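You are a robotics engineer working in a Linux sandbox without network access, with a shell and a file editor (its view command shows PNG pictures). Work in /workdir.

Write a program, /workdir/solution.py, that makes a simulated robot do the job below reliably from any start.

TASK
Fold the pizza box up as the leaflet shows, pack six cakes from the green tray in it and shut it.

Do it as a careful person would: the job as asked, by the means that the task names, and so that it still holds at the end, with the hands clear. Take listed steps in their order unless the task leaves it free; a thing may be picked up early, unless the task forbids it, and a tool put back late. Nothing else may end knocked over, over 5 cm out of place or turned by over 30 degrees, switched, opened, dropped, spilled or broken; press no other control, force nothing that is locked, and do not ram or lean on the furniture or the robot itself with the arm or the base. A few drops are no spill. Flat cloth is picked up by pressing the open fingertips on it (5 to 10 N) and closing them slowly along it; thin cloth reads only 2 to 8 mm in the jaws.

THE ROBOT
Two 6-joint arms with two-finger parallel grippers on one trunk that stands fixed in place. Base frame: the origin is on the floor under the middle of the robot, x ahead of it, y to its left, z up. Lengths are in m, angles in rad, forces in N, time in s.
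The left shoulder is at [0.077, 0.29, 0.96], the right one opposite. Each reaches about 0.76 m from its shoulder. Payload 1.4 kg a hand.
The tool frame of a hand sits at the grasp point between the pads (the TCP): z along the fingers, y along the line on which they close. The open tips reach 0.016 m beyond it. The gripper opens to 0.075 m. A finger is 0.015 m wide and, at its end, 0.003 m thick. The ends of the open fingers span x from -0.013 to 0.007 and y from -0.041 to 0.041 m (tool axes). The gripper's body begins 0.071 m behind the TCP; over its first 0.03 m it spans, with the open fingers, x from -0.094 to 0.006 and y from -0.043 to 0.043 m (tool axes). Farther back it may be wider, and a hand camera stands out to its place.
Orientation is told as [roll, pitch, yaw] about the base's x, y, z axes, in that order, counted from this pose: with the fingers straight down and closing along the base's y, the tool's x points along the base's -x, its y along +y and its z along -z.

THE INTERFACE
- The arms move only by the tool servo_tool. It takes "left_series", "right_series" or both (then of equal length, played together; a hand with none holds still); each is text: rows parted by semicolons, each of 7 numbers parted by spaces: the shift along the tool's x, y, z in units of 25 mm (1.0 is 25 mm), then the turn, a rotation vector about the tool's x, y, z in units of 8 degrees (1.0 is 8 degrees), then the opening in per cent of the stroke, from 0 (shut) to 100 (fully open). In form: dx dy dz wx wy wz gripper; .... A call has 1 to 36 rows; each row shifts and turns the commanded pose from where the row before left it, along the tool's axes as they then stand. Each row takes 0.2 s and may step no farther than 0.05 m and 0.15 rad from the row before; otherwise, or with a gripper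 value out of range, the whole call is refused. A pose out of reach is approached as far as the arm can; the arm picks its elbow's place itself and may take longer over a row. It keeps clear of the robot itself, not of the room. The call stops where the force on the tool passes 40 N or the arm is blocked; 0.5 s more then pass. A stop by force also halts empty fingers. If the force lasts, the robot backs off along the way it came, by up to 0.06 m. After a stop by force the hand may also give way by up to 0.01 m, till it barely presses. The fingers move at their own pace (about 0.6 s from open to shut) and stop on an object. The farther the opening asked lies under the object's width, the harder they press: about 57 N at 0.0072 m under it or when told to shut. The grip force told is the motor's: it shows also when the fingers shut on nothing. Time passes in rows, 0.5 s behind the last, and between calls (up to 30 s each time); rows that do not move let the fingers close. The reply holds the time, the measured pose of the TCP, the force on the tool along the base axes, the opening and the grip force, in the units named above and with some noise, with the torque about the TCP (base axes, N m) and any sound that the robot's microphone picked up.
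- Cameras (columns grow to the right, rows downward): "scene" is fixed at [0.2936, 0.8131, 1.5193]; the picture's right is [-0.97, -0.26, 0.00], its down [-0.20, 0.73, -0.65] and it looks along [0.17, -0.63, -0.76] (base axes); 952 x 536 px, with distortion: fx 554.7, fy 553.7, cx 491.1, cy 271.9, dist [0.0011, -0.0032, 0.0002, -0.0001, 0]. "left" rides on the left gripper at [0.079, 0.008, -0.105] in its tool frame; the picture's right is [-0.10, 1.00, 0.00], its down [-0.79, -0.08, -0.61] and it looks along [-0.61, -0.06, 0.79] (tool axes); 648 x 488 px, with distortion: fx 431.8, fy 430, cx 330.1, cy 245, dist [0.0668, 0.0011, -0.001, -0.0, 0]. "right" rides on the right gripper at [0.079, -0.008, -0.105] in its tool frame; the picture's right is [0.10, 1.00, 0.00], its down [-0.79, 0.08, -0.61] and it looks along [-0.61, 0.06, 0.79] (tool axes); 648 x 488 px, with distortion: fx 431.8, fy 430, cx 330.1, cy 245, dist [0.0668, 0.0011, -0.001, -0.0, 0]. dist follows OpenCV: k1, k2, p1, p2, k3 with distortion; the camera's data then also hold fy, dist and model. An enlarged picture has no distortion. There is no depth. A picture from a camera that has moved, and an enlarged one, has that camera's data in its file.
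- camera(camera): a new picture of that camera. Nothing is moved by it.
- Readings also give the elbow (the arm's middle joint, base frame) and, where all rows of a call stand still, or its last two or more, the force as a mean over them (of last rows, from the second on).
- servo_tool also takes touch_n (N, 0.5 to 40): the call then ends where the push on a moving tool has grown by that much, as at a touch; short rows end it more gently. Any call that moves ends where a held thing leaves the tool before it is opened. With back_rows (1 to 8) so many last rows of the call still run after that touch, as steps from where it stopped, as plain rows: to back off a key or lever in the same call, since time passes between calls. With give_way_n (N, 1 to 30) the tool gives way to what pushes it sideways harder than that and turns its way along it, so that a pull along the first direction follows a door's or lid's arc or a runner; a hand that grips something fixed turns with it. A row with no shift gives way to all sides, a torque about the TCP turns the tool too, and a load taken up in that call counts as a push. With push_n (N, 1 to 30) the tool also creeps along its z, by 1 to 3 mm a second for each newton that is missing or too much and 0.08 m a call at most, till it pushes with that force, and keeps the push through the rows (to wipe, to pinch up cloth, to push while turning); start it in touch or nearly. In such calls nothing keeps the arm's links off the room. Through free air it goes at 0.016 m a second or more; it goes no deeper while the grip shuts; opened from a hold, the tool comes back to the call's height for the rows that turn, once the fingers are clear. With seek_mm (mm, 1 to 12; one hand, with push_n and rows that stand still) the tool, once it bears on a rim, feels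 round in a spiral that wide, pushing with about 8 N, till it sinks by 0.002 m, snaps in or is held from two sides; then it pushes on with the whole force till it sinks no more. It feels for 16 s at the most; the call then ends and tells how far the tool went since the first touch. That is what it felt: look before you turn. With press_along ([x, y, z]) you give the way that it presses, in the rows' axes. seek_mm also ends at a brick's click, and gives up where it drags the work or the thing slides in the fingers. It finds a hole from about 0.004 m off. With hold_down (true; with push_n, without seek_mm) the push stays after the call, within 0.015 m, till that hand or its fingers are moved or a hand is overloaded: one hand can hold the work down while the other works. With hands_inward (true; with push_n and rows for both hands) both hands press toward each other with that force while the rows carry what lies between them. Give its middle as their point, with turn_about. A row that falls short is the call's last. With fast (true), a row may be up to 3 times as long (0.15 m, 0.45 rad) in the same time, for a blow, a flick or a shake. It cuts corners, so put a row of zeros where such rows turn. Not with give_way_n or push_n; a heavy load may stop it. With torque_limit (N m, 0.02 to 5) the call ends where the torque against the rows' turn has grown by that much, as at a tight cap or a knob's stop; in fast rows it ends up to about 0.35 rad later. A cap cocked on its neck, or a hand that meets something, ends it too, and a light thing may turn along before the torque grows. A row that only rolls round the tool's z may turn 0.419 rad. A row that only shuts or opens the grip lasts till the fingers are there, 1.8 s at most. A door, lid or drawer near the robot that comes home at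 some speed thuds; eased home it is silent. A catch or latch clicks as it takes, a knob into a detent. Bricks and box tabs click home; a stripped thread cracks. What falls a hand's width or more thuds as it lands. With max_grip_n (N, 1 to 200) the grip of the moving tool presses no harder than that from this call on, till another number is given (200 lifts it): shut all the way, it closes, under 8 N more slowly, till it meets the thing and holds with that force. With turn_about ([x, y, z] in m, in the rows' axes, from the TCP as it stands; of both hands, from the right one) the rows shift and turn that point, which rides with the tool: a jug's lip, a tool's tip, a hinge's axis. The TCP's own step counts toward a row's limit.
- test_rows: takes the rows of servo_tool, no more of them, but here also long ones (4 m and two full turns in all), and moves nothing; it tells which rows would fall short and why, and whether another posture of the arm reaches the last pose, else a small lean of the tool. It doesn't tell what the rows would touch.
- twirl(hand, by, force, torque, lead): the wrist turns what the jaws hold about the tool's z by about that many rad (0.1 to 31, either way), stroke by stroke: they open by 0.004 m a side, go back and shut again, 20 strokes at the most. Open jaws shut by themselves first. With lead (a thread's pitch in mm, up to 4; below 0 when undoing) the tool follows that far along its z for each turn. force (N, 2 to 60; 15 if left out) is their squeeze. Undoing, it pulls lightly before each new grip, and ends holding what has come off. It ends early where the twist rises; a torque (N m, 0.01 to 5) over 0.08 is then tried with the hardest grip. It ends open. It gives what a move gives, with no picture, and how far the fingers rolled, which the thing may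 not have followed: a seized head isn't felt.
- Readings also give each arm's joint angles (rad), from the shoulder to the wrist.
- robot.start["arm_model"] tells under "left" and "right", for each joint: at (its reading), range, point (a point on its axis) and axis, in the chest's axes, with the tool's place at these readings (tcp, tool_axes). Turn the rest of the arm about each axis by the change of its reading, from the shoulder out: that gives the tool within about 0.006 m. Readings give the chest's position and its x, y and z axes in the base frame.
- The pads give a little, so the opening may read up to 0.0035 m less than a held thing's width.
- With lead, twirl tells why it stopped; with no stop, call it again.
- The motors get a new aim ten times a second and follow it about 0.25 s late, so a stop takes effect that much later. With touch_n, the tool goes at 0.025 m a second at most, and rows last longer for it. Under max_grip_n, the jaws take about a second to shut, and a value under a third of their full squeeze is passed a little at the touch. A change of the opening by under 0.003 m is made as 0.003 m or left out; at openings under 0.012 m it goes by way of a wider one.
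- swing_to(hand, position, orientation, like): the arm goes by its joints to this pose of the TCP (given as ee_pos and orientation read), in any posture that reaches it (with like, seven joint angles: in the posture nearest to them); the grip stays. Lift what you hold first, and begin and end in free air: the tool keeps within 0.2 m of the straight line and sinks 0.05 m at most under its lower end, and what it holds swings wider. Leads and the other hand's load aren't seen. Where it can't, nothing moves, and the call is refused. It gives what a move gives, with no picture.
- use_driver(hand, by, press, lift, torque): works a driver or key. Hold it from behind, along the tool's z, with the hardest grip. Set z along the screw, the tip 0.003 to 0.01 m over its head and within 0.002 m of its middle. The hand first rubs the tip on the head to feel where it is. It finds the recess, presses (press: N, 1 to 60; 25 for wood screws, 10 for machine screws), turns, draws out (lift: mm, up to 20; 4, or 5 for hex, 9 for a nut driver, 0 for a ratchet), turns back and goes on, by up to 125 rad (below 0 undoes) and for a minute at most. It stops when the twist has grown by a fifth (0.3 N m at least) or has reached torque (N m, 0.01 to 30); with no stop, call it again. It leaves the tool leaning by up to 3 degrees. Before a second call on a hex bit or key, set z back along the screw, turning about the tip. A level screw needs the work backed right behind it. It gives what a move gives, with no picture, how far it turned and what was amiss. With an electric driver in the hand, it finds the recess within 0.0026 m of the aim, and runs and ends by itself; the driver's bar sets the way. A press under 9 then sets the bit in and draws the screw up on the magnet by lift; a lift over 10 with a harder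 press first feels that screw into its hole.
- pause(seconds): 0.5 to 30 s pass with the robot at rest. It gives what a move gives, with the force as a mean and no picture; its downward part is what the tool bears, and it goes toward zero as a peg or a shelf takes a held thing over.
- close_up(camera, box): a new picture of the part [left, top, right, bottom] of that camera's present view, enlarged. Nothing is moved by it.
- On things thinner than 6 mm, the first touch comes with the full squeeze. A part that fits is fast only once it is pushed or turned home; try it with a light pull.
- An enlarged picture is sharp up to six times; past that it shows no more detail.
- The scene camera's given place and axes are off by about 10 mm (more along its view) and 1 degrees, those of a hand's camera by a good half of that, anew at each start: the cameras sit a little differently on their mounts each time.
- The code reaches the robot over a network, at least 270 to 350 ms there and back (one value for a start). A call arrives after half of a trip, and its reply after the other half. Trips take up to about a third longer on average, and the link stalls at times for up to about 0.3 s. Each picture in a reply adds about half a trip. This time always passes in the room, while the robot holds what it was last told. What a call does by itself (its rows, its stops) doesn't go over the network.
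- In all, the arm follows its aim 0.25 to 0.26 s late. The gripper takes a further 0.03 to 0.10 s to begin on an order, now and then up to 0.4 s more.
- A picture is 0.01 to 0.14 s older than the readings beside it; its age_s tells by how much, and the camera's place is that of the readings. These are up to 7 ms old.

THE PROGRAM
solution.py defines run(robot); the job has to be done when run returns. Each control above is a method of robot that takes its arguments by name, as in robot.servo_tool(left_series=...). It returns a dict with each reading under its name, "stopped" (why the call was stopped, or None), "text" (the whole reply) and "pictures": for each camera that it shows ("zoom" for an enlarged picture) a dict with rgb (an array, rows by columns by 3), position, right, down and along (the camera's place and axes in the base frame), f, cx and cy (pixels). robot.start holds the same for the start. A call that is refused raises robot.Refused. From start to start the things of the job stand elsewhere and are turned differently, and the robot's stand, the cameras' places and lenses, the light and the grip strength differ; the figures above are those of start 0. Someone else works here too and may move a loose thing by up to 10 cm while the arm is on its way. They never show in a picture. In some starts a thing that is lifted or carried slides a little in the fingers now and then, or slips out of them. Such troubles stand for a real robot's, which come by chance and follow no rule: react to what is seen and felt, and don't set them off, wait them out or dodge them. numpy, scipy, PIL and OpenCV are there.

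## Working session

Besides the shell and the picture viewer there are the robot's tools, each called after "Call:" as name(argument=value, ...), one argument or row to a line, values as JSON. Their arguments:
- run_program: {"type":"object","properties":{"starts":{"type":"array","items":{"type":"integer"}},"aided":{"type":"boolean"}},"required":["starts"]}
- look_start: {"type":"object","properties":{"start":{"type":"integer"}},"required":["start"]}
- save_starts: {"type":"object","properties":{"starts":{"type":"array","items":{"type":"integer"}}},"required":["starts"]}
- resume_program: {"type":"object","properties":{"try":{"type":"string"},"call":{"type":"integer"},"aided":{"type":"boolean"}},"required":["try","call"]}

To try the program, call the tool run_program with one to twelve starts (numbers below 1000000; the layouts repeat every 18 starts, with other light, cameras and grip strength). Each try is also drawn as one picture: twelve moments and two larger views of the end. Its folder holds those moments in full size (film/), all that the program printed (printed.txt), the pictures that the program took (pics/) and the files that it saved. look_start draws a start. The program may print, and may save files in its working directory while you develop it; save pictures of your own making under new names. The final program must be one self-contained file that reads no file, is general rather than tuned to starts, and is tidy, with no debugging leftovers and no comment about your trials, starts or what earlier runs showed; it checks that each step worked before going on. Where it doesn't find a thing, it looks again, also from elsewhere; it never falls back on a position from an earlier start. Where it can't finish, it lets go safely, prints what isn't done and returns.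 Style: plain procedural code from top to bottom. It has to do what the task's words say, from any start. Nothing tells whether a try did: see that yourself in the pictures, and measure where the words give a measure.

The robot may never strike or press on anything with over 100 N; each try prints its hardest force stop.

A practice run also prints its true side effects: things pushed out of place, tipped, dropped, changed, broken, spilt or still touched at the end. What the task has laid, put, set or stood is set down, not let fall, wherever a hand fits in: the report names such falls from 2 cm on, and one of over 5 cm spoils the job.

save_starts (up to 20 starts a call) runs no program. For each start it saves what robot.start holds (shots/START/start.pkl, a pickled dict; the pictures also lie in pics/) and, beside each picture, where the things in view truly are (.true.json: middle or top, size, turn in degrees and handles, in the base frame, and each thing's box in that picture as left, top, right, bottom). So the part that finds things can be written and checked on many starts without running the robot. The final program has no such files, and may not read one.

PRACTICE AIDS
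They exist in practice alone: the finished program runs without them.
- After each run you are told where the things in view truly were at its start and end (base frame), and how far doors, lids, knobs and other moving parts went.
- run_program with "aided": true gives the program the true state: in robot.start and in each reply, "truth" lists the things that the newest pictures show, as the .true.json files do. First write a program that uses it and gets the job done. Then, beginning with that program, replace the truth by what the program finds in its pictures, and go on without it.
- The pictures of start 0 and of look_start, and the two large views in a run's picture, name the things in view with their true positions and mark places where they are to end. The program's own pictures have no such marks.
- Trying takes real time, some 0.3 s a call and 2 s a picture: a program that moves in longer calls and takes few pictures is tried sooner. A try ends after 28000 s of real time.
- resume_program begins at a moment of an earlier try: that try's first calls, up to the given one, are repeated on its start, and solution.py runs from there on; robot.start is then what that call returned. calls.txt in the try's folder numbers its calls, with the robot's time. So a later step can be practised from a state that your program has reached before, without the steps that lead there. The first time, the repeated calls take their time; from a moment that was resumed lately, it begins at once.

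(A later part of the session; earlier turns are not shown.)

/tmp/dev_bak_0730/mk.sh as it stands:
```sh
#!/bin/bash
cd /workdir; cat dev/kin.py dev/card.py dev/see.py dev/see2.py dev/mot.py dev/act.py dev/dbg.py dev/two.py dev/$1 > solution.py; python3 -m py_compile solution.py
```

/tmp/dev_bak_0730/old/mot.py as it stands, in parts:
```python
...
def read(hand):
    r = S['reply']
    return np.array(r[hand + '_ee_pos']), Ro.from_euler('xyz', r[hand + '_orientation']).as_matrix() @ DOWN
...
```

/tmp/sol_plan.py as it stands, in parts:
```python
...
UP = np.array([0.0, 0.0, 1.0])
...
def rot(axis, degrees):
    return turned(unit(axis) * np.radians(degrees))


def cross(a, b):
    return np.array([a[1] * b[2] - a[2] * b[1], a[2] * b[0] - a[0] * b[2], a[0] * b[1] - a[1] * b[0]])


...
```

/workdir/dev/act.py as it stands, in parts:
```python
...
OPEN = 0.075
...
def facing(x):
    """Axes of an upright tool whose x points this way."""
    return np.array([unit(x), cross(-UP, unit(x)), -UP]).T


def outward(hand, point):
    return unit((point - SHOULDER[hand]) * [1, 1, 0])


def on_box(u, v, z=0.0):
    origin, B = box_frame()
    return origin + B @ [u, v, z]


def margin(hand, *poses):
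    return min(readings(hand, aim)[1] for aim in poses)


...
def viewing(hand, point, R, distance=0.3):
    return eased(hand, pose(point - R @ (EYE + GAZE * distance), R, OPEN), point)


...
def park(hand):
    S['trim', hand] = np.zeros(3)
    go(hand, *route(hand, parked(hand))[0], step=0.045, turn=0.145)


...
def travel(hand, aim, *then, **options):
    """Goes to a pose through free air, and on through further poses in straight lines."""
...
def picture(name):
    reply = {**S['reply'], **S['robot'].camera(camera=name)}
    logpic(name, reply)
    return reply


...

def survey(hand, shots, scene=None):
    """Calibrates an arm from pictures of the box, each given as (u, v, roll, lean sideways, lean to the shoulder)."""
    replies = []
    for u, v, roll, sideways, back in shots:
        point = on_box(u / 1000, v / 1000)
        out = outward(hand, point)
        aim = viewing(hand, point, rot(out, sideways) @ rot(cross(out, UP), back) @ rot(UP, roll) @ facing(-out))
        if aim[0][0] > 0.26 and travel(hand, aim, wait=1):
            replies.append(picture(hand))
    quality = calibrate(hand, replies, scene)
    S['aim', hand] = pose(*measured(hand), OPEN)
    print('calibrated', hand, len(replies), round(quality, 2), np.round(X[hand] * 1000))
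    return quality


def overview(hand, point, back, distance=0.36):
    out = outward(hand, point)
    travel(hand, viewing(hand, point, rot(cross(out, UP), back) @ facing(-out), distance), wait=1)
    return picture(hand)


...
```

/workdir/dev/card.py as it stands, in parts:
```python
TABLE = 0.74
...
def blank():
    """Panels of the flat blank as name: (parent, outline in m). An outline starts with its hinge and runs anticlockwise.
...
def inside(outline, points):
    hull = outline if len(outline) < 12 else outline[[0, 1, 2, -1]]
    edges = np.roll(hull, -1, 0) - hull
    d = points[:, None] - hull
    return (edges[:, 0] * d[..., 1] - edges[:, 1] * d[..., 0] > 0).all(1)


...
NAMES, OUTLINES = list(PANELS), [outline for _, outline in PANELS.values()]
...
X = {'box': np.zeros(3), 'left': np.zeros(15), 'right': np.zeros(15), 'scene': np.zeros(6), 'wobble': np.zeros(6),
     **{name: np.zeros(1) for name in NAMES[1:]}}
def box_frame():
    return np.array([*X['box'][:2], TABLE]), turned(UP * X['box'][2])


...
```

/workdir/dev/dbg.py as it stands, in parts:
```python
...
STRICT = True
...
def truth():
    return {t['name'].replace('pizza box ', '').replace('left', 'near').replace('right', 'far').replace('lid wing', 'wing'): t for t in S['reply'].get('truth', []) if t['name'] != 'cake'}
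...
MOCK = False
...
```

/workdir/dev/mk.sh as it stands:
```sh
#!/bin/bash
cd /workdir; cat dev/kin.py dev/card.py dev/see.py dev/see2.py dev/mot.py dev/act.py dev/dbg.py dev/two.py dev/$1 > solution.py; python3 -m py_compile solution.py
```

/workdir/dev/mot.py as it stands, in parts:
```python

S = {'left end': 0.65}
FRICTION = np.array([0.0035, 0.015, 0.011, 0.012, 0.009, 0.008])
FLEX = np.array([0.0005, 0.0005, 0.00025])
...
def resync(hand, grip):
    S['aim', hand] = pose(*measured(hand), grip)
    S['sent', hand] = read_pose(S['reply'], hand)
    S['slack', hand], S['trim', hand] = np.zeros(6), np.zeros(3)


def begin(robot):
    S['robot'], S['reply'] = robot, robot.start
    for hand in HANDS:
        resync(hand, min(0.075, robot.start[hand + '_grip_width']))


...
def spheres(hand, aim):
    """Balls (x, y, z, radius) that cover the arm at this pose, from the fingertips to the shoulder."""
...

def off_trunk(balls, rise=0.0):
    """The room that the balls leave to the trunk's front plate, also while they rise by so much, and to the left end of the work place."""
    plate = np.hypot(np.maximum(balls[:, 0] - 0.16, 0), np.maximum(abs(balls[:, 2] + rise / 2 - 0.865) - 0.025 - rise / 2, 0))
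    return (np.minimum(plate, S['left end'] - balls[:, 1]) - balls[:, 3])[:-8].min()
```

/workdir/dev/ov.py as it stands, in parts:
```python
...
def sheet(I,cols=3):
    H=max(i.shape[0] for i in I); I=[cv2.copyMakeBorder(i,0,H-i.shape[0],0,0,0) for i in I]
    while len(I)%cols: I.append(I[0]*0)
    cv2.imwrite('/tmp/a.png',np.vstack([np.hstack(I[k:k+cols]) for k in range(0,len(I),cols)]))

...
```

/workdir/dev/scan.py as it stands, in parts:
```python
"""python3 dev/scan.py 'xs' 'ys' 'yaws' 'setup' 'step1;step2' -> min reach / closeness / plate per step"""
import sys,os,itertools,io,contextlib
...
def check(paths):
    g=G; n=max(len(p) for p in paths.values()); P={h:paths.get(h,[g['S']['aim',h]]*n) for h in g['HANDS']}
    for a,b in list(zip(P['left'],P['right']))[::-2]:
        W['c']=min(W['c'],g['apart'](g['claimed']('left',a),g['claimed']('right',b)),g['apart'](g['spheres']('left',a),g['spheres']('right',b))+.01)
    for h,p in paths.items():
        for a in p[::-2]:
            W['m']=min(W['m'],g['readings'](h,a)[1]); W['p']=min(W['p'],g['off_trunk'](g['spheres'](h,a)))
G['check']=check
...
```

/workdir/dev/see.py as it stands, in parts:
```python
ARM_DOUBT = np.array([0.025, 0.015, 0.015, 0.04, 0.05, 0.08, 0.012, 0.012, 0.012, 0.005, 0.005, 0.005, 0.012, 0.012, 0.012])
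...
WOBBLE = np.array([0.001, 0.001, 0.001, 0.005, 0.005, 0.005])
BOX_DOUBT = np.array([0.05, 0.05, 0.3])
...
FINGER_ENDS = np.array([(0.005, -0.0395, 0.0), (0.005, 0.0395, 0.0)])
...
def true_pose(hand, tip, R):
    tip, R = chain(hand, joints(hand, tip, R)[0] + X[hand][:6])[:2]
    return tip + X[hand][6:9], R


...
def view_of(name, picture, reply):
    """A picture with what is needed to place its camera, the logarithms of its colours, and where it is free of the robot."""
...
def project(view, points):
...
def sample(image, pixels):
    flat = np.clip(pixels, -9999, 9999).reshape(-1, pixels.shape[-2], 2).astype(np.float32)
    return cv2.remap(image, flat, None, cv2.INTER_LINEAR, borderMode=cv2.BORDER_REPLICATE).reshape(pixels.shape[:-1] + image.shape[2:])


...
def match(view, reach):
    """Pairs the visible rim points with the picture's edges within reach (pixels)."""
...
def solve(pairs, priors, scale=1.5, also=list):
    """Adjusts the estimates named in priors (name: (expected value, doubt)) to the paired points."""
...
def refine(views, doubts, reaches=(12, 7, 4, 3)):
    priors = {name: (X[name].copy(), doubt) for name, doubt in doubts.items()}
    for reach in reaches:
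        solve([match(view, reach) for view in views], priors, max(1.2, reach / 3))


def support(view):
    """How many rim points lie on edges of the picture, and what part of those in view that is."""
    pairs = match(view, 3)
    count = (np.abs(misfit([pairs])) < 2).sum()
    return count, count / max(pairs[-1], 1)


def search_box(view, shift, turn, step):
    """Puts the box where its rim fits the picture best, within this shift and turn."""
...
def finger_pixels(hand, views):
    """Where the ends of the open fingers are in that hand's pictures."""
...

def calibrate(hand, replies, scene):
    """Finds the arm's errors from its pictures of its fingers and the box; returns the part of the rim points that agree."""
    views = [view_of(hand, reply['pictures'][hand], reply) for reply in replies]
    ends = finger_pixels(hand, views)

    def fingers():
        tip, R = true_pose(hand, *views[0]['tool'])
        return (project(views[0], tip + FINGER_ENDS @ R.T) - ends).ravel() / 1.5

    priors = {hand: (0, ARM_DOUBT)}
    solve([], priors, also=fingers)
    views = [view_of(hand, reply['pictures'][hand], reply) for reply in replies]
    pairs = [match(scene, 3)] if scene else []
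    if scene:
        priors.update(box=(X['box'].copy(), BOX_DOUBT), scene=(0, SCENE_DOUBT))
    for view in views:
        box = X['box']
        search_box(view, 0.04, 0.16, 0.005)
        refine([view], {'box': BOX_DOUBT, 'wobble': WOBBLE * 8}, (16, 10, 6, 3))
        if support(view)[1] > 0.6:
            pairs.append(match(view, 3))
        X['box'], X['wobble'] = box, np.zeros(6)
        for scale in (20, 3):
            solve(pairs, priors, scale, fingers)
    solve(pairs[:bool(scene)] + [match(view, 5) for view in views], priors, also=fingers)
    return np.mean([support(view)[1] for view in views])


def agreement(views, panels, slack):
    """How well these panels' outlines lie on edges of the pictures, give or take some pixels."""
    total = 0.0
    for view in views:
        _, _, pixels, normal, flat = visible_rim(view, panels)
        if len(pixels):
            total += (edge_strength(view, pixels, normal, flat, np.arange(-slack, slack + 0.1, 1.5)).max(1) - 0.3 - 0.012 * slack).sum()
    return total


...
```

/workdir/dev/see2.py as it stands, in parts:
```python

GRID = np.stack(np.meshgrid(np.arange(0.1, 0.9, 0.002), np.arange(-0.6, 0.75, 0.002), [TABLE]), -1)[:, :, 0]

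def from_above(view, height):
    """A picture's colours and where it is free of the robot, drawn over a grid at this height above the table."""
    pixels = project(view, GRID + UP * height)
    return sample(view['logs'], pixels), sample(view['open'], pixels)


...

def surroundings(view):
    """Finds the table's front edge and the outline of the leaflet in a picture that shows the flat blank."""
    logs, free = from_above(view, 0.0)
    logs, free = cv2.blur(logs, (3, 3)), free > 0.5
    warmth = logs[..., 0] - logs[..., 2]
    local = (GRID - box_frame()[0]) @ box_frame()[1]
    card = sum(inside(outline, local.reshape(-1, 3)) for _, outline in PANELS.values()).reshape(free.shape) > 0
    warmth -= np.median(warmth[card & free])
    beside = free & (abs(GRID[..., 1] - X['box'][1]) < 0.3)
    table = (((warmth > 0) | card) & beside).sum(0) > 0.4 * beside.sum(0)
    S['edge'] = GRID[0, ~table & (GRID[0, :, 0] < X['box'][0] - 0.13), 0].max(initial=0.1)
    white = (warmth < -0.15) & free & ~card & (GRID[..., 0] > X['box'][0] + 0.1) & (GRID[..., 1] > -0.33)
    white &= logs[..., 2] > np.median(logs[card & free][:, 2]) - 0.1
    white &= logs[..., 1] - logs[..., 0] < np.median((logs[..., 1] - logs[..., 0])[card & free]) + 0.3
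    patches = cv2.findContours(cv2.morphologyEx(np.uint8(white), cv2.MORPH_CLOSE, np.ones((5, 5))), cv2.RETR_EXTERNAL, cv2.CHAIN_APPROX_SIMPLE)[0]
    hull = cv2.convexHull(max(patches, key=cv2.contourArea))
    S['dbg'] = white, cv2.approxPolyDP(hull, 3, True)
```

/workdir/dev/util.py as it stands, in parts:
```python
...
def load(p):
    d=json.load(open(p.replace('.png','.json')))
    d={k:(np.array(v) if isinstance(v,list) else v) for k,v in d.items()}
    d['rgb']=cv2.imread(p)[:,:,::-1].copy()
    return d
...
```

```bash
cd /workdir && cat > /tmp/t1.py <<'EOF'
exec(open('/workdir/dev/ov.py').read())
import time
from multiprocessing import Pool
def one(k):
    s0=pickle.load(open('/workdir/shots/%d/start.pkl'%k,'rb')); tr=[t for t in json.load(open(glob.glob('/workdir/shots/%d/pics/*scene.true.json'%k)[0]))] if 0 else None
    T=[t for t in s0['truth'] if t['name']=='pizza box'][0] if 'truth' in s0 else None
    out='%2d'%k
    for n in ('scene','left'):
        for q in X: X[q]=np.zeros_like(X[q])
        t0=time.time(); v=view_of(n,s0['pictures'][n],s0)
        X['box']=np.array([0.44,0.18,0.0]); search_box(v,0.24,0.9,0.008)
        refine([v],{'box':BOX_DOUBT,'wobble':WOBBLE*8},(7,4,3))
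        c,p=support(v)
        out+=' | %s %s n%d %.2f %.1fs'%(n,np.round(X['box']*[1000,1000,57.3]).astype(int),c,p,time.time()-t0)
    return out
with Pool(2) as P:
    for s in P.imap(one,range(18)): print(s)
EOF
OMP_NUM_THREADS=1 python3 /tmp/t1.py
```

```text
 0 | scene [417 237 -29] n440 1.00 3.7s | left [405 239 -26] n170 0.98 3.9s
 1 | scene [525 234  21] n433 0.98 3.6s | left [504 250  21] n263 0.99 4.0s
 2 | scene [390 122  17] n440 1.00 3.7s | left [374 107  20] n105 0.56 3.9s
 3 | scene [433 185   6] n433 0.98 3.8s | left [443 175   2] n250 0.95 4.0s
 4 | scene [493 273  -5] n441 1.00 3.7s | left [447  41   1] n87 0.29 4.1s
 5 | scene [503 148   9] n437 0.99 3.7s | left [491 146   6] n246 0.96 3.9s
 6 | scene [469 164  18] n438 0.99 3.9s | left [465 176  17] n215 0.94 3.9s
 7 | scene [416 197  -3] n440 1.00 3.8s | left [412 198  -2] n194 0.97 3.9s
 8 | scene [253  41  31] n130 0.42 3.7s | left [425 249  26] n242 0.98 3.9s
 9 | scene [449  53 -21] n436 1.00 3.6s | left [455  37 -21] n257 0.97 3.7s
10 | scene [463 207 -19] n420 1.00 3.6s | left [462 179 -26] n204 0.95 3.8s
11 | scene [354 261 -19] n406 0.97 3.7s | left [358 262 -19] n153 0.97 3.8s
12 | scene [379 232  -7] n418 0.95 3.6s | left [363 255   0] n202 0.99 3.9s
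13 | scene [357 141 -16] n430 0.98 3.7s | left [365 141 -16] n135 1.00 3.8s
14 | scene [389 255 -11] n437 0.99 3.5s | left [378 285  -4] n111 1.00 3.7s
15 | scene [482 311   9] n428 1.00 3.5s | left [459 303   9] n173 0.72 3.7s
16 | scene [464 199   3] n274 0.89 3.7s | left [451 199   2] n178 0.96 3.9s
17 | scene [351 167  -9] n255 0.97 3.8s | left [360 167 -10] n153 0.99 3.9s
```

```bash
cd /workdir && python3 - <<'EOF'
import re
p='dev/mot.py'; s=open(p).read()
s=s.replace("S = {'left end': 0.65}\n","S = {'left end': 0.63, 'clear': np.ones(GRID.shape[:2])}\n")
old=s[s.index('def off_trunk'):]
new='''def off_room(balls, rise=0.0):
    """The room that the balls leave to the trunk's front plate, also while they rise by so much, to the left end of the work place
    and to the leaflet, which leans back."""
    plate = np.hypot(np.maximum(balls[:, 0] - 0.16, 0), np.maximum(abs(balls[:, 2] + rise / 2 - 0.865) - 0.025 - rise / 2, 0))
    leaflet = sample(S['clear'], (balls[None, :, :2] - GRID[0, 0, :2]) / CELL)[0] + 0.25 * (balls[:, 2] - TABLE)
    return (np.min([plate, leaflet, S['left end'] - balls[:, 1]], 0) - balls[:, 3])[:-8].min()
'''
s=s.replace(old,new); open(p,'w').write(s)
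for p in ['dev/act.py','dev/two.py','dev/dbg.py','dev/scan.py']:
    s=open(p).read().replace('off_trunk','off_room'); open(p,'w').write(s)
p='dev/see2.py'; s=open(p).read()
s=s.replace("GRID = np.stack(np.meshgrid(np.arange(0.1, 0.9, 0.002), np.arange(-0.6, 0.75, 0.002), [TABLE]), -1)[:, :, 0]","CELL = 0.002\nGRID = np.stack(np.meshgrid(np.arange(0.1, 0.9, CELL), np.arange(-0.6, 0.75, CELL), [TABLE]), -1)[:, :, 0]")
s+='''

def fence(region):
    """Keeps the hands from this region of the grid."""
    outside, within = (cv2.distanceTransform(np.uint8(part), cv2.DIST_L2, 5) for part in (~region, region))
    S['clear'] = (outside - within) * CELL


def find_box(view):
    """Searches a picture of the table for the box; True if it is there."""
    X['box'] = np.array([0.44, 0.18, 0.0])
    search_box(view, 0.24, 0.9, 0.008)
    refine([view], {'box': BOX_DOUBT, 'wobble': WOBBLE * 8}, (7, 4, 3))
    count, part = support(view)
    X['wobble'] = np.zeros(6)
    return count > 100 and part > 0.8
'''
open(p,'w').write(s)
p='dev/see.py'; s=open(p).read()
old=s[s.index('def calibrate'):s.index('def agreement')]
new='''def calibrate(hand, replies, priors):
    """Finds the arm's errors from its pictures of its fingers and the box; returns the views and the part of the rim points that agree."""
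    views = [view_of(hand, reply['pictures'][hand], reply) for reply in replies]
    ends = finger_pixels(hand, views)

    def fingers():
        tip, R = true_pose(hand, *views[0]['tool'])
        return (project(views[0], tip + FINGER_ENDS @ R.T) - ends).ravel() / 1.5

    solve([], {hand: (0, ARM_DOUBT)}, also=fingers)
    views = [view_of(hand, reply['pictures'][hand], reply) for reply in replies]
    pairs, priors = [], {hand: (0, ARM_DOUBT), **priors}
    for view in views:
        box = X['box']
        search_box(view, 0.05, 0.2, 0.005)
        refine([view], {'box': BOX_DOUBT, 'wobble': WOBBLE * 8}, (16, 10, 6, 3))
        if support(view)[1] > 0.6:
            pairs.append(match(view, 3))
        X['box'], X['wobble'] = box, np.zeros(6)
        for scale in (20, 3):
            solve(pairs, priors, scale, fingers)
    solve([match(view, 5) for view in views], priors, also=fingers)
    return views, np.mean([support(view)[1] for view in views])


'''
s=s.replace(old,new); open(p,'w').write(s)
p='dev/act.py'; s=open(p).read()
old=s[s.index('def survey'):s.index('def overview')]
new='''def survey(hand, priors):
    """Calibrates an arm from pictures of the flat blank."""
    replies = []
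    for u, v, roll, sideways, back in SHOTS[hand]:
        point = on_box(u, v)
        out = outward(hand, point)
        aims = (viewing(hand, point, rot(out, sideways * k) @ rot(cross(out, UP), 5 + (back - 5) * k) @ rot(UP, roll) @ facing(-out)) for k in (1, 0.6, 0.2))
        if aim := next((aim for aim in aims if off_room(spheres(hand, aim)) > 0.02 and margin(hand, aim) > 0.03), None):
            travel(hand, aim, wait=1)
            replies.append(picture(hand))
    views, quality = calibrate(hand, replies, priors)
    resync(hand, OPEN)
    print('calibrated', hand, len(replies), round(quality, 2), np.round(X[hand] * 1000))  #D
    return views, quality


'''
s=s.replace(old,new)
s=s.replace("PARK = ","""SHOTS = {'left': [(0, -0.09, 0, 0, 15), (0.06, -0.06, -85, 0, 25), (-0.06, 0.04, -85, 0, -15), (0, 0.11, 0, 30, 0), (0, 0.06, 0, -30, 0),
                  (0.06, 0.2, 85, 0, 25), (-0.06, 0.1, 85, 0, -15), (0, 0.26, 0, 0, 0)],
         'right': [(0, -0.12, 0, 0, 15), (-0.06, -0.09, -70, 0, 10), (-0.06, -0.04, 70, 0, 10), (0, -0.04, 0, 25, 10), (0, -0.06, 0, -25, 10),
                   (-0.04, -0.12, 0, 0, -15), (0, 0.04, 0, 0, 25)]}
PARK = """,1)
open(p,'w').write(s)
EOF
cat > dev/e35.py <<'EOF'


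def run(robot):
    global STRICT
    begin(robot)
    print('found', any(find_box(view_of(name, robot.start['pictures'][name], robot.start)) for name in ('scene', 'left')), np.round(X['box'] * [1000, 1000, 57.3]))
    S['left end'] = max(0.63, X['box'][1] + 0.4)
    fence((GRID - on_box(0.16, 0)) @ box_frame()[1][:, 0] > 0)
    survey('left', {'box': (X['box'], BOX_DOUBT)})
    park('left')
    survey('right', {})
    overview('right', on_box(0, 0) * [0, 1, 1] + [0.42, -0.38, 0], 10, 0.4)
    park('right')
    picture('scene')
    if not MOCK:
        b = truth()['pizza box']; print('gauge', np.round((X['box'] - [*b['centre'][:2], (np.radians(b['yaw']) + 1.57) % np.pi - 1.57]) * [1000, 1000, 57.3], 1))
EOF
sh dev/mk.sh e35.py; export OMP_NUM_THREADS=1; (for k in 0 2 4 6 8 10 12 14 16; do echo $k $(python3 dev/mock.py $k 2>&1 | cut -c1-70); done > /tmp/m1 &  for k in 1 3 5 7 9 11 13 15 17; do echo $k $(python3 dev/mock.py $k 2>&1| cut -c1-70); done > /tmp/m2; wait); cat /tmp/m1 /tmp/m2 | sed 's/\[ *[-0-9. ]*//g'
```

```text
0 found True ] calibrated left 8 0.92 PLATE right -79 calibrated right 7 0.9 PLATE right -60 mock: time 78 calls 19 pics 17
2 found True ] calibrated left 8 0.91 PLATE left 14 calibrated right 7 0.86 mock: time 73 calls 18 pics 17
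4 found True ] calibrated left 8 0.91 calibrated right 7 0.89 mock: time 71 calls 18 pics 17
6 found True ] calibrated left 8 0.91 PLATE left 14 calibrated right 7 0.85 mock: time 71 calls 18 pics 17
8 found True ] calibrated left 8 0.91 calibrated right 7 0.85 mock: time 71 calls 18 pics 17
10 found True ] calibrated left 8 0.92 PLATE left 14 calibrated right 7 0.89 mock: time 72 calls 18 pics 17
12 found True ] calibrated left 8 0.92 PLATE left 13 calibrated right 7 0.89 mock: time 73 calls 18 pics 17
14 found True ] calibrated left 8 0.92 calibrated right 7 0.89 mock: time 71 calls 18 pics 17
16 found True ] calibrated left 8 0.9 PLATE left 13 calibrated right 7 0.88 mock: time 71 calls 18 pics 17
1 found True ] calibrated left 8 0.91 calibrated right 7 0.82 mock: time 71 calls 18 pics 17
3 found True ] calibrated left 8 0.91 PLATE left 14 calibrated right 7 0.88 mock: time 70 calls 18 pics 17
5 found True ] calibrated left 8 0.91 PLATE left 14 calibrated right 7 0.86 mock: time 70 calls 18 pics 17
7 found True ] calibrated left 8 0.9 PLATE left 14 calibrated right 7 0.89 mock: time 70 calls 18 pics 17
9 found True ] calibrated left 8 0.9 PLATE left 14 calibrated right 7 0.89 mock: time 70 calls 18 pics 17
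11 found True ] calibrated left 8 0.91 calibrated right 7 0.89 PLATE right -5 mock: time 72 calls 18 pics 17
13 found True ] calibrated left 8 0.9 PLATE left 14 calibrated right 7 0.89 mock: time 71 calls 18 pics 17
15 found True ] calibrated left 8 0.9 calibrated right 7 0.88 mock: time 72 calls 18 pics 17
17 found True ] calibrated left 8 0.9 PLATE left 14 calibrated right 7 0.89 mock: time 70 calls 18 pics 17
```

```bash
cd /workdir && python3 - <<'EOF'
p='dev/see2.py'; s=open(p).read()
old=s[s.index('def surroundings'):s.index('def find_box')]
new='''def table_map(view):
    """The table from above: its colours against those of the flat blank, where the blank is, and where the picture shows it."""
    logs, free = from_above(view, 0.0)
    logs, free = cv2.blur(logs, (3, 3)), free > 0.5
    local = ((GRID - box_frame()[0]) @ box_frame()[1]).reshape(-1, 3)
    card = np.any([inside(outline, local) for outline in OUTLINES], 0).reshape(free.shape)
    return logs - np.median(logs[card & free], 0), card, free


def find_leaflet(view):
    """Maps how far each place on the table is from the white leaflet behind the blank."""
    logs, card, free = table_map(view)
    red, green, blue = np.moveaxis(logs, 2, 0)
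    white = (blue - red > 0.15) & (blue > -0.1) & (green - red < 0.3) & free & ~card & (GRID[..., 0] > X['box'][0] + 0.1) & (GRID[..., 1] > -0.33)
    patches = cv2.findContours(cv2.morphologyEx(np.uint8(white), cv2.MORPH_CLOSE, np.ones((5, 5))), cv2.RETR_EXTERNAL, cv2.CHAIN_APPROX_SIMPLE)[0]
    if patches:
        region = cv2.fillPoly(np.zeros(white.shape, np.uint8), [cv2.convexHull(max(patches, key=cv2.contourArea))], 1)
        S['clear'] = (cv2.distanceTransform(1 - region, cv2.DIST_L2, 5) - cv2.distanceTransform(region, cv2.DIST_L2, 5)) * CELL


'''
s=s.replace(old,new); open(p,'w').write(s)
p='dev/e35.py'; s=open(p).read()
s=s.replace("    fence((GRID - on_box(0.16, 0)) @ box_frame()[1][:, 0] > 0)\n","    find_leaflet(view_of('scene', robot.start['pictures']['scene'], robot.start))\n")
open(p,'w').write(s)
EOF
sh dev/mk.sh e35.py; cat > /tmp/t2.py <<'EOF'
exec(open('/workdir/dev/ov.py').read())
from multiprocessing import Pool
def one(k):
    s0=pickle.load(open('/workdir/shots/%d/start.pkl'%k,'rb'))
    for q in X: X[q]=np.zeros_like(X[q])
    any(find_box(view_of(n,s0['pictures'][n],s0)) for n in ('scene','left'))
    v=view_of('scene',s0['pictures']['scene'],s0); find_leaflet(v)
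    logs,free=from_above(v,0); im=np.clip((np.exp(logs)-5)[...,::-1]*1.2,0,255).astype(np.uint8)
    im[abs(S['clear'])<0.005]=(0,0,255); im=np.ascontiguousarray(im.transpose(1,0,2)[::-1,::-1]); im=cv2.resize(im,None,fx=.5,fy=.5,interpolation=cv2.INTER_AREA); cv2.putText(im,str(k),(5,18),0,.6,(255,255,0),2)
    return im
with Pool(2) as P: sheet(P.map(one,range(18)),5)
EOF
OMP_NUM_THREADS=1 python3 /tmp/t2.py
```

```text
(no output)
```

View /tmp/a.png

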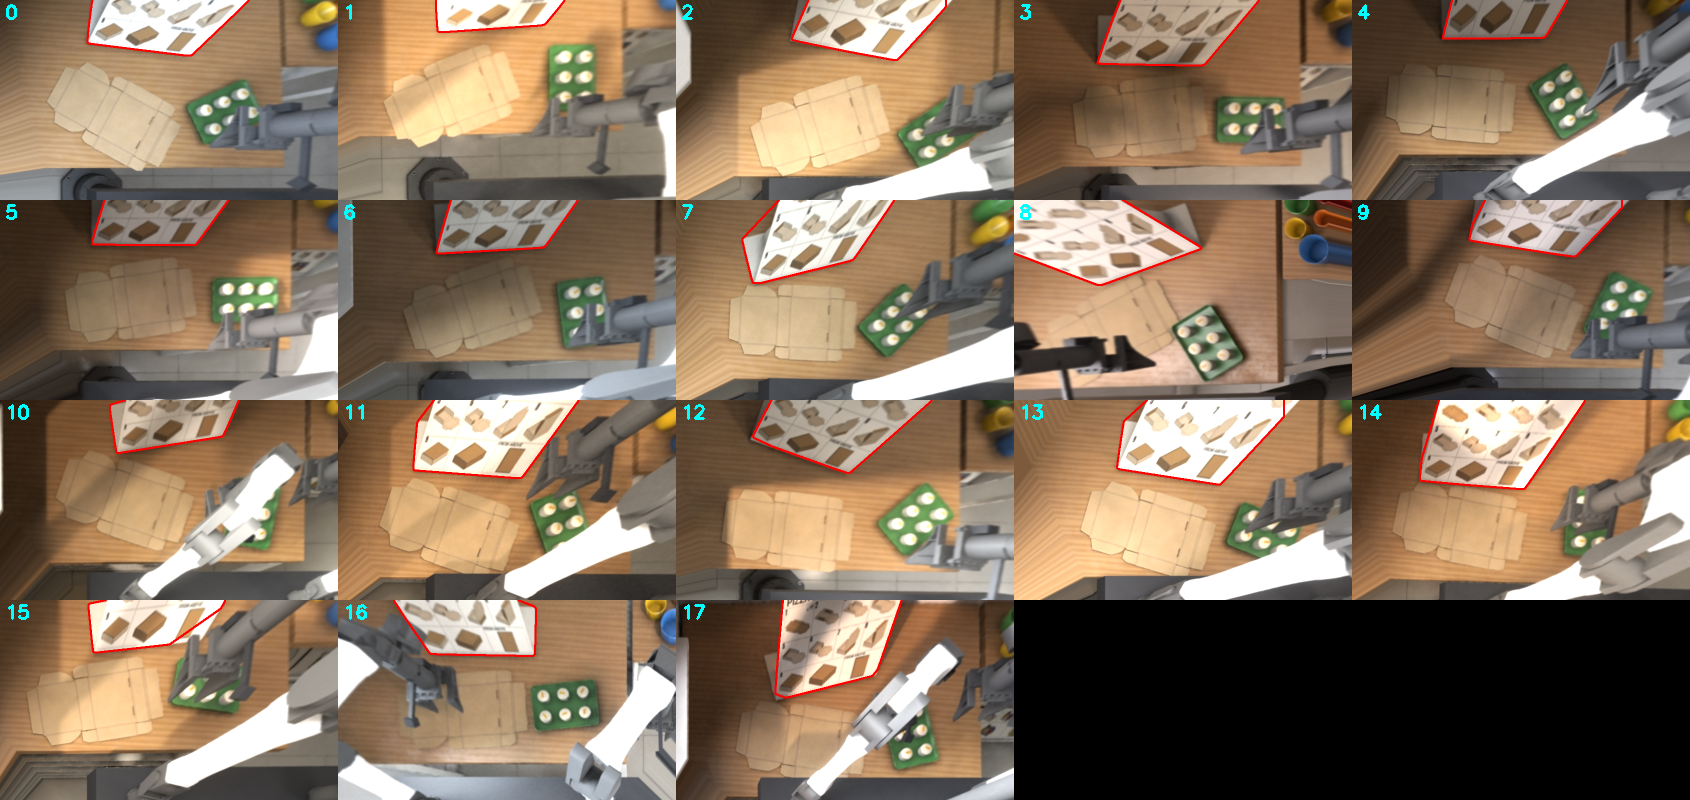

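```bash
cd /workdir && export OMP_NUM_THREADS=1; (for k in 0 8 14; do echo $k $(python3 dev/mock.py $k 2>&1 | cut -c1-70); done > /tmp/m1 &  for k in 7 11 17; do echo $k $(python3 dev/mock.py $k 2>&1| cut -c1-70); done > /tmp/m2; wait); cat /tmp/m1 /tmp/m2 | sed 's/\[ *[-0-9. ]*//g'
```

```text
0 found True ] calibrated left 8 0.92 calibrated right 7 0.89 mock: time 75 calls 18 pics 17
8 found True ] calibrated left 8 0.91 calibrated right 7 0.85 mock: time 71 calls 18 pics 17
14 found True ] calibrated left 8 0.92 calibrated right 7 0.89 mock: time 71 calls 18 pics 17
7 found True ] calibrated left 8 0.9 PLATE left 14 calibrated right 7 0.89 mock: time 70 calls 18 pics 17
11 found True ] calibrated left 8 0.91 calibrated right 7 0.89 mock: time 70 calls 18 pics 17
17 found True ] calibrated left 8 0.9 PLATE left 14 calibrated right 7 0.89 mock: time 70 calls 18 pics 17
```

Call:
run_program(
  starts=[0,1,2,4,7,8,9,11,14,15,16,17],
  aided=true,
)

```text
start 0: the program ran to its end; ended at 84 s after 35 calls; force stops 0; side effects: none; picture: runs/073_start0/film.png
truly, at the start (base frame, m): pizza box middle [0.414, 0.237, 0.741], turned -29.0 degrees; cake middle [0.389, -0.087, 0.758], turned 24.0 degrees; pizza box inside top [0.415, 0.238, 0.743], turned -29.0 degrees; cake middle [0.421, -0.158, 0.758], turned 24.0 degrees; cake middle [0.526, -0.197, 0.758], turned 24.0 degrees; cake middle [0.462, -0.054, 0.758], turned 24.0 degrees; cake middle [0.494, -0.125, 0.758], turned 24.0 degrees; cake middle [0.453, -0.229, 0.758], turned 24.0 degrees; pizza box wall top middle [0.347, 0.118, 0.741], turned to -0.0 degrees (shut 90.0, open 0.0); pizza box front wall middle [0.362, 0.143, 0.741], turned to -0.0 degrees (shut 90.0, open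 0.0); pizza box inner wall middle [0.334, 0.093, 0.741], turned to -0.0 degrees (shut 90.0, open 0.0); pizza box left front ear middle [0.25, 0.205, 0.741], turned to -0.0 degrees (shut 90.0, open 0.0); pizza box left side middle [0.303, 0.299, 0.741], turned to 0.0 degrees (shut 90.0, open 0.0); pizza box right front ear middle [0.472, 0.081, 0.741], turned to -0.0 degrees (shut 90.0, open 0.0); pizza box right side middle [0.525, 0.175, 0.741], turned to 0.0 degrees (shut 90.0, open 0.0); pizza box back wall middle [0.466, 0.33, 0.741], turned to -0.0 degrees (shut 90.0, open 0.0)
truly, at the end (base frame, m): pizza box middle [0.414, 0.237, 0.741], turned -29.0 degrees; cake middle [0.389, -0.087, 0.758], turned 24.0 degrees; pizza box inside top [0.415, 0.238, 0.743], turned -29.0 degrees; cake middle [0.421, -0.158, 0.758], turned 24.0 degrees; cake middle [0.526, -0.197, 0.758], turned 24.0 degrees; cake middle [0.462, -0.054, 0.758], turned 24.0 degrees; cake middle [0.494, -0.125, 0.758], turned 24.0 degrees; cake middle [0.453, -0.229, 0.758], turned 24.0 degrees; pizza box left back ear middle [0.355, 0.392, 0.741], turned to 0.0 degrees (shut 90.0, open 0.0); pizza box left lid wing middle [0.415, 0.479, 0.741], turned to 0.0 degrees (shut 90.0, open 0.0); pizza box back wall middle [0.466, 0.33, 0.741], turned to -0.0 degrees (shut 90.0, open 0.0); pizza box lid middle [0.516, 0.42, 0.741], turned to 0.0 degrees (shut 90.0, open 0.0); pizza box lid flap middle [0.563, 0.505, 0.741], turned to 0.0 degrees (shut 90.0, open 0.0); green tray middle [0.457, -0.142, 0.747], turned 24.0 degrees; pizza box front wall middle [0.362, 0.143, 0.741], turned to -0.0 degrees (shut 90.0, open 0.0)
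truly, parts that move: pizza box wall top turns from 90 (shut) to 0 (open) degrees: -0 at the start, -0 to -0 on the way, -0 at the end; pizza box front wall turns from 90 (shut) to 0 (open) degrees: -0 at the start, -0 to -0 on the way, -0 at the end; pizza box inner wall turns from 90 (shut) to 0 (open) degrees: -0 at the start, -0 to -0 on the way, -0 at the end; pizza box left front ear turns from 90 (shut) to 0 (open) degrees: -0 at the start, -0 to -0 on the way, -0 at the end; pizza box left side turns from 90 (shut) to 0 (open) degrees: 0 at the start, 0 to 0 on the way, 0 at the end; pizza box right front ear turns from 90 (shut) to 0 (open) degrees: -0 at the start, -0 to -0 on the way, -0 at the end; pizza box right side turns from 90 (shut) to 0 (open) degrees: 0 at the start, 0 to 0 on the way, 0 at the end; pizza box back wall turns from 90 (shut) to 0 (open) degrees: -0 at the start, -0 to -0 on the way, -0 at the end
found True [417. 237. -29.]
calibrated left 8 0.76 [ -1. -18.  29.  37.  54.  57.   1.  -1.  -4.  -0.   5.  -1.   9.  10.   4.]
calibrated right 7 0.68 [ -2.  23. -10.  33.  44. -45.  -1.   2.   5.  -0.  -3.   4.  -7.   3.  -3.]
gauge [-15.6  10.7   0.5]

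start 1: the program ran to its end; ended at 80 s after 35 calls; force stops 0; side effects: none; picture: runs/073_start1/film.png
truly, at the start (base frame, m): pizza box middle [0.507, 0.235, 0.741], turned 19.0 degrees; cake middle [0.546, -0.131, 0.758], turned -91.0 degrees; pizza box inside top [0.506, 0.236, 0.743], turned 19.0 degrees; cake middle [0.623, -0.212, 0.758], turned -91.0 degrees; cake middle [0.467, -0.21, 0.758], turned -91.0 degrees; cake middle [0.624, -0.132, 0.758], turned -91.0 degrees; cake middle [0.468, -0.13, 0.758], turned -91.0 degrees; cake middle [0.545, -0.211, 0.758], turned -91.0 degrees; pizza box left side middle [0.387, 0.192, 0.741], turned to 0.0 degrees (shut 90.0, open 0.0); pizza box left front ear middle [0.423, 0.091, 0.741], turned to -0.0 degrees (shut 90.0, open 0.0); pizza box left back ear middle [0.351, 0.293, 0.741], turned to 0.0 degrees (shut 90.0, open 0.0); green tray middle [0.545, -0.171, 0.747], turned -91.0 degrees; pizza box front wall middle [0.542, 0.133, 0.741], turned to -0.0 degrees (shut 90.0, open 0.0); pizza box wall top middle [0.552, 0.106, 0.741], turned to -0.0 degrees (shut 90.0, open 0.0); pizza box back wall middle [0.471, 0.336, 0.741], turned to -0.0 degrees (shut 90.0, open 0.0); pizza box left lid wing middle [0.326, 0.396, 0.741], turned to 0.0 degrees (shut 90.0, open 0.0)
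truly, at the end (base frame, m): pizza box middle [0.507, 0.235, 0.741], turned 19.0 degrees; cake middle [0.546, -0.131, 0.758], turned -91.0 degrees; pizza box inside top [0.506, 0.236, 0.743], turned 19.0 degrees; cake middle [0.623, -0.212, 0.758], turned -91.0 degrees; cake middle [0.467, -0.21, 0.758], turned -91.0 degrees; cake middle [0.624, -0.132, 0.758], turned -91.0 degrees; cake middle [0.468, -0.13, 0.758], turned -91.0 degrees; cake middle [0.545, -0.211, 0.758], turned -91.0 degrees; pizza box left lid wing middle [0.326, 0.396, 0.741], turned to 0.0 degrees (shut 90.0, open 0.0); pizza box lid flap middle [0.404, 0.524, 0.741], turned to 0.0 degrees (shut 90.0, open 0.0); pizza box lid middle [0.437, 0.432, 0.741], turned to -0.0 degrees (shut 90.0, open 0.0); pizza box back wall middle [0.471, 0.336, 0.741], turned to -0.0 degrees (shut 90.0, open 0.0); pizza box right lid wing middle [0.546, 0.474, 0.741], turned to 0.0 degrees (shut 90.0, open 0.0); pizza box left side middle [0.387, 0.192, 0.741], turned to 0.0 degrees (shut 90.0, open 0.0); green tray middle [0.545, -0.171, 0.747], turned -91.0 degrees; pizza box right back ear middle [0.591, 0.378, 0.741], turned to 0.0 degrees (shut 90.0, open 0.0)
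truly, parts that move: pizza box left side turns from 90 (shut) to 0 (open) degrees: 0 at the start, 0 to 0 on the way, 0 at the end; pizza box left front ear turns from 90 (shut) to 0 (open) degrees: -0 at the start, -0 to -0 on the way, -0 at the end; pizza box left back ear turns from 90 (shut) to 0 (open) degrees: 0 at the start, 0 to 0 on the way, 0 at the end; pizza box front wall turns from 90 (shut) to 0 (open) degrees: -0 at the start, -0 to -0 on the way, -0 at the end; pizza box wall top turns from 90 (shut) to 0 (open) degrees: -0 at the start, -0 to -0 on the way, -0 at the end; pizza box back wall turns from 90 (shut) to 0 (open) degrees: -0 at the start, -0 to -0 on the way, -0 at the end; pizza box left lid wing turns from 90 (shut) to 0 (open) degrees: 0 at the start, 0 to 0 on the way, 0 at the end; pizza box inner wall turns from 90 (shut) to 0 (open) degrees: -0 at the start, -0 to -0 on the way, -0 at the end
found True [525. 234.  21.]
calibrated left 8 0.86 [-1. -8. 40. -8. 43. -1.  1. -1.  4. -8. -2.  0. -3. -6. 13.]
calibrated right 7 0.86 [ 12.  -1.  13.   6. -12.  19.   6.   5.  -0.  -1.  -2.  -3.  -0.   7.  -5.]
gauge [-7.   9.5  1.4]

start 2: the program ran to its end; ended at 82 s after 35 calls; force stops 0; side effects: none; picture: runs/073_start2/film.png
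truly, at the start (base frame, m): pizza box middle [0.396, 0.123, 0.741], turned 17.0 degrees; cake middle [0.274, -0.218, 0.758], turned -146.0 degrees; pizza box inside top [0.395, 0.125, 0.743], turned 17.0 degrees; cake middle [0.384, -0.237, 0.758], turned -146.0 degrees; cake middle [0.34, -0.173, 0.758], turned -146.0 degrees; cake middle [0.318, -0.282, 0.758], turned -146.0 degrees; cake middle [0.428, -0.301, 0.758], turned -146.0 degrees; cake middle [0.362, -0.346, 0.758], turned -146.0 degrees; pizza box left front ear middle [0.306, -0.017, 0.741], turned to -0.0 degrees (shut 90.0, open 0.0); green tray middle [0.351, -0.259, 0.747], turned -146.0 degrees; pizza box left side middle [0.274, 0.086, 0.741], turned to 0.0 degrees (shut 90.0, open 0.0); pizza box front wall middle [0.427, 0.021, 0.741], turned to -0.0 degrees (shut 90.0, open 0.0); pizza box wall top middle [0.436, -0.007, 0.741], turned to -0.0 degrees (shut 90.0, open 0.0); pizza box inner wall middle [0.444, -0.034, 0.741], turned to -0.0 degrees (shut 90.0, open 0.0); pizza box left back ear middle [0.243, 0.188, 0.741], turned to 0.0 degrees (shut 90.0, open 0.0); pizza box back wall middle [0.364, 0.226, 0.741], turned to -0.0 degrees (shut 90.0, open 0.0)
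truly, at the end (base frame, m): pizza box middle [0.396, 0.123, 0.741], turned 17.0 degrees; pizza box inside top [0.395, 0.125, 0.743], turned 17.0 degrees; cake middle [0.384, -0.237, 0.758], turned -146.0 degrees; cake middle [0.318, -0.282, 0.758], turned -146.0 degrees; cake middle [0.428, -0.301, 0.758], turned -146.0 degrees; cake middle [0.362, -0.346, 0.758], turned -146.0 degrees; pizza box lid flap middle [0.306, 0.416, 0.741], turned to 0.0 degrees (shut 90.0, open 0.0); green tray middle [0.351, -0.259, 0.747], turned -146.0 degrees; pizza box lid middle [0.334, 0.323, 0.741], turned to 0.0 degrees (shut 90.0, open 0.0); pizza box left lid wing middle [0.222, 0.292, 0.741], turned to 0.0 degrees (shut 90.0, open 0.0); pizza box right lid wing middle [0.445, 0.361, 0.741], turned to 0.0 degrees (shut 90.0, open 0.0); pizza box back wall middle [0.364, 0.226, 0.741], turned to -0.0 degrees (shut 90.0, open 0.0); pizza box left back ear middle [0.243, 0.188, 0.741], turned to 0.0 degrees (shut 90.0, open 0.0); pizza box right back ear middle [0.486, 0.263, 0.741], turned to 0.0 degrees (shut 90.0, open 0.0)
truly, parts that move: pizza box left front ear turns from 90 (shut) to 0 (open) degrees: -0 at the start, -0 to -0 on the way, -0 at the end; pizza box left side turns from 90 (shut) to 0 (open) degrees: 0 at the start, 0 to 0 on the way, 0 at the end; pizza box front wall turns from 90 (shut) to 0 (open) degrees: -0 at the start, -0 to -0 on the way, -0 at the end; pizza box wall top turns from 90 (shut) to 0 (open) degrees: -0 at the start, -0 to -0 on the way, -0 at the end; pizza box inner wall turns from 90 (shut) to 0 (open) degrees: -0 at the start, -0 to -0 on the way, -0 at the end; pizza box left back ear turns from 90 (shut) to 0 (open) degrees: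 0 at the start, 0 to 0 on the way, 0 at the end; pizza box back wall turns from 90 (shut) to 0 (open) degrees: -0 at the start, -0 to -0 on the way, -0 at the end; pizza box right side turns from 90 (shut) to 0 (open) degrees: 0 at the start, 0 to 0 on the way, 0 at the end
found True [390. 122.  17.]
calibrated left 8 0.85 [ -1.  -0.  32. -29.  55.   8.  -0.  -1.   4.   1.   2.  -8. -11.  14.  11.]
calibrated right 7 0.83 [ 30.  27.  19. -43. -13.   9.  10.  -2.  13.  -7.   3.   3.  -0. -13.   9.]
gauge [-2.7  9.7  1.6]

start 4: the program ran to its end; ended at 82 s after 35 calls; force stops 0; side effects: none; picture: runs/073_start4/film.png
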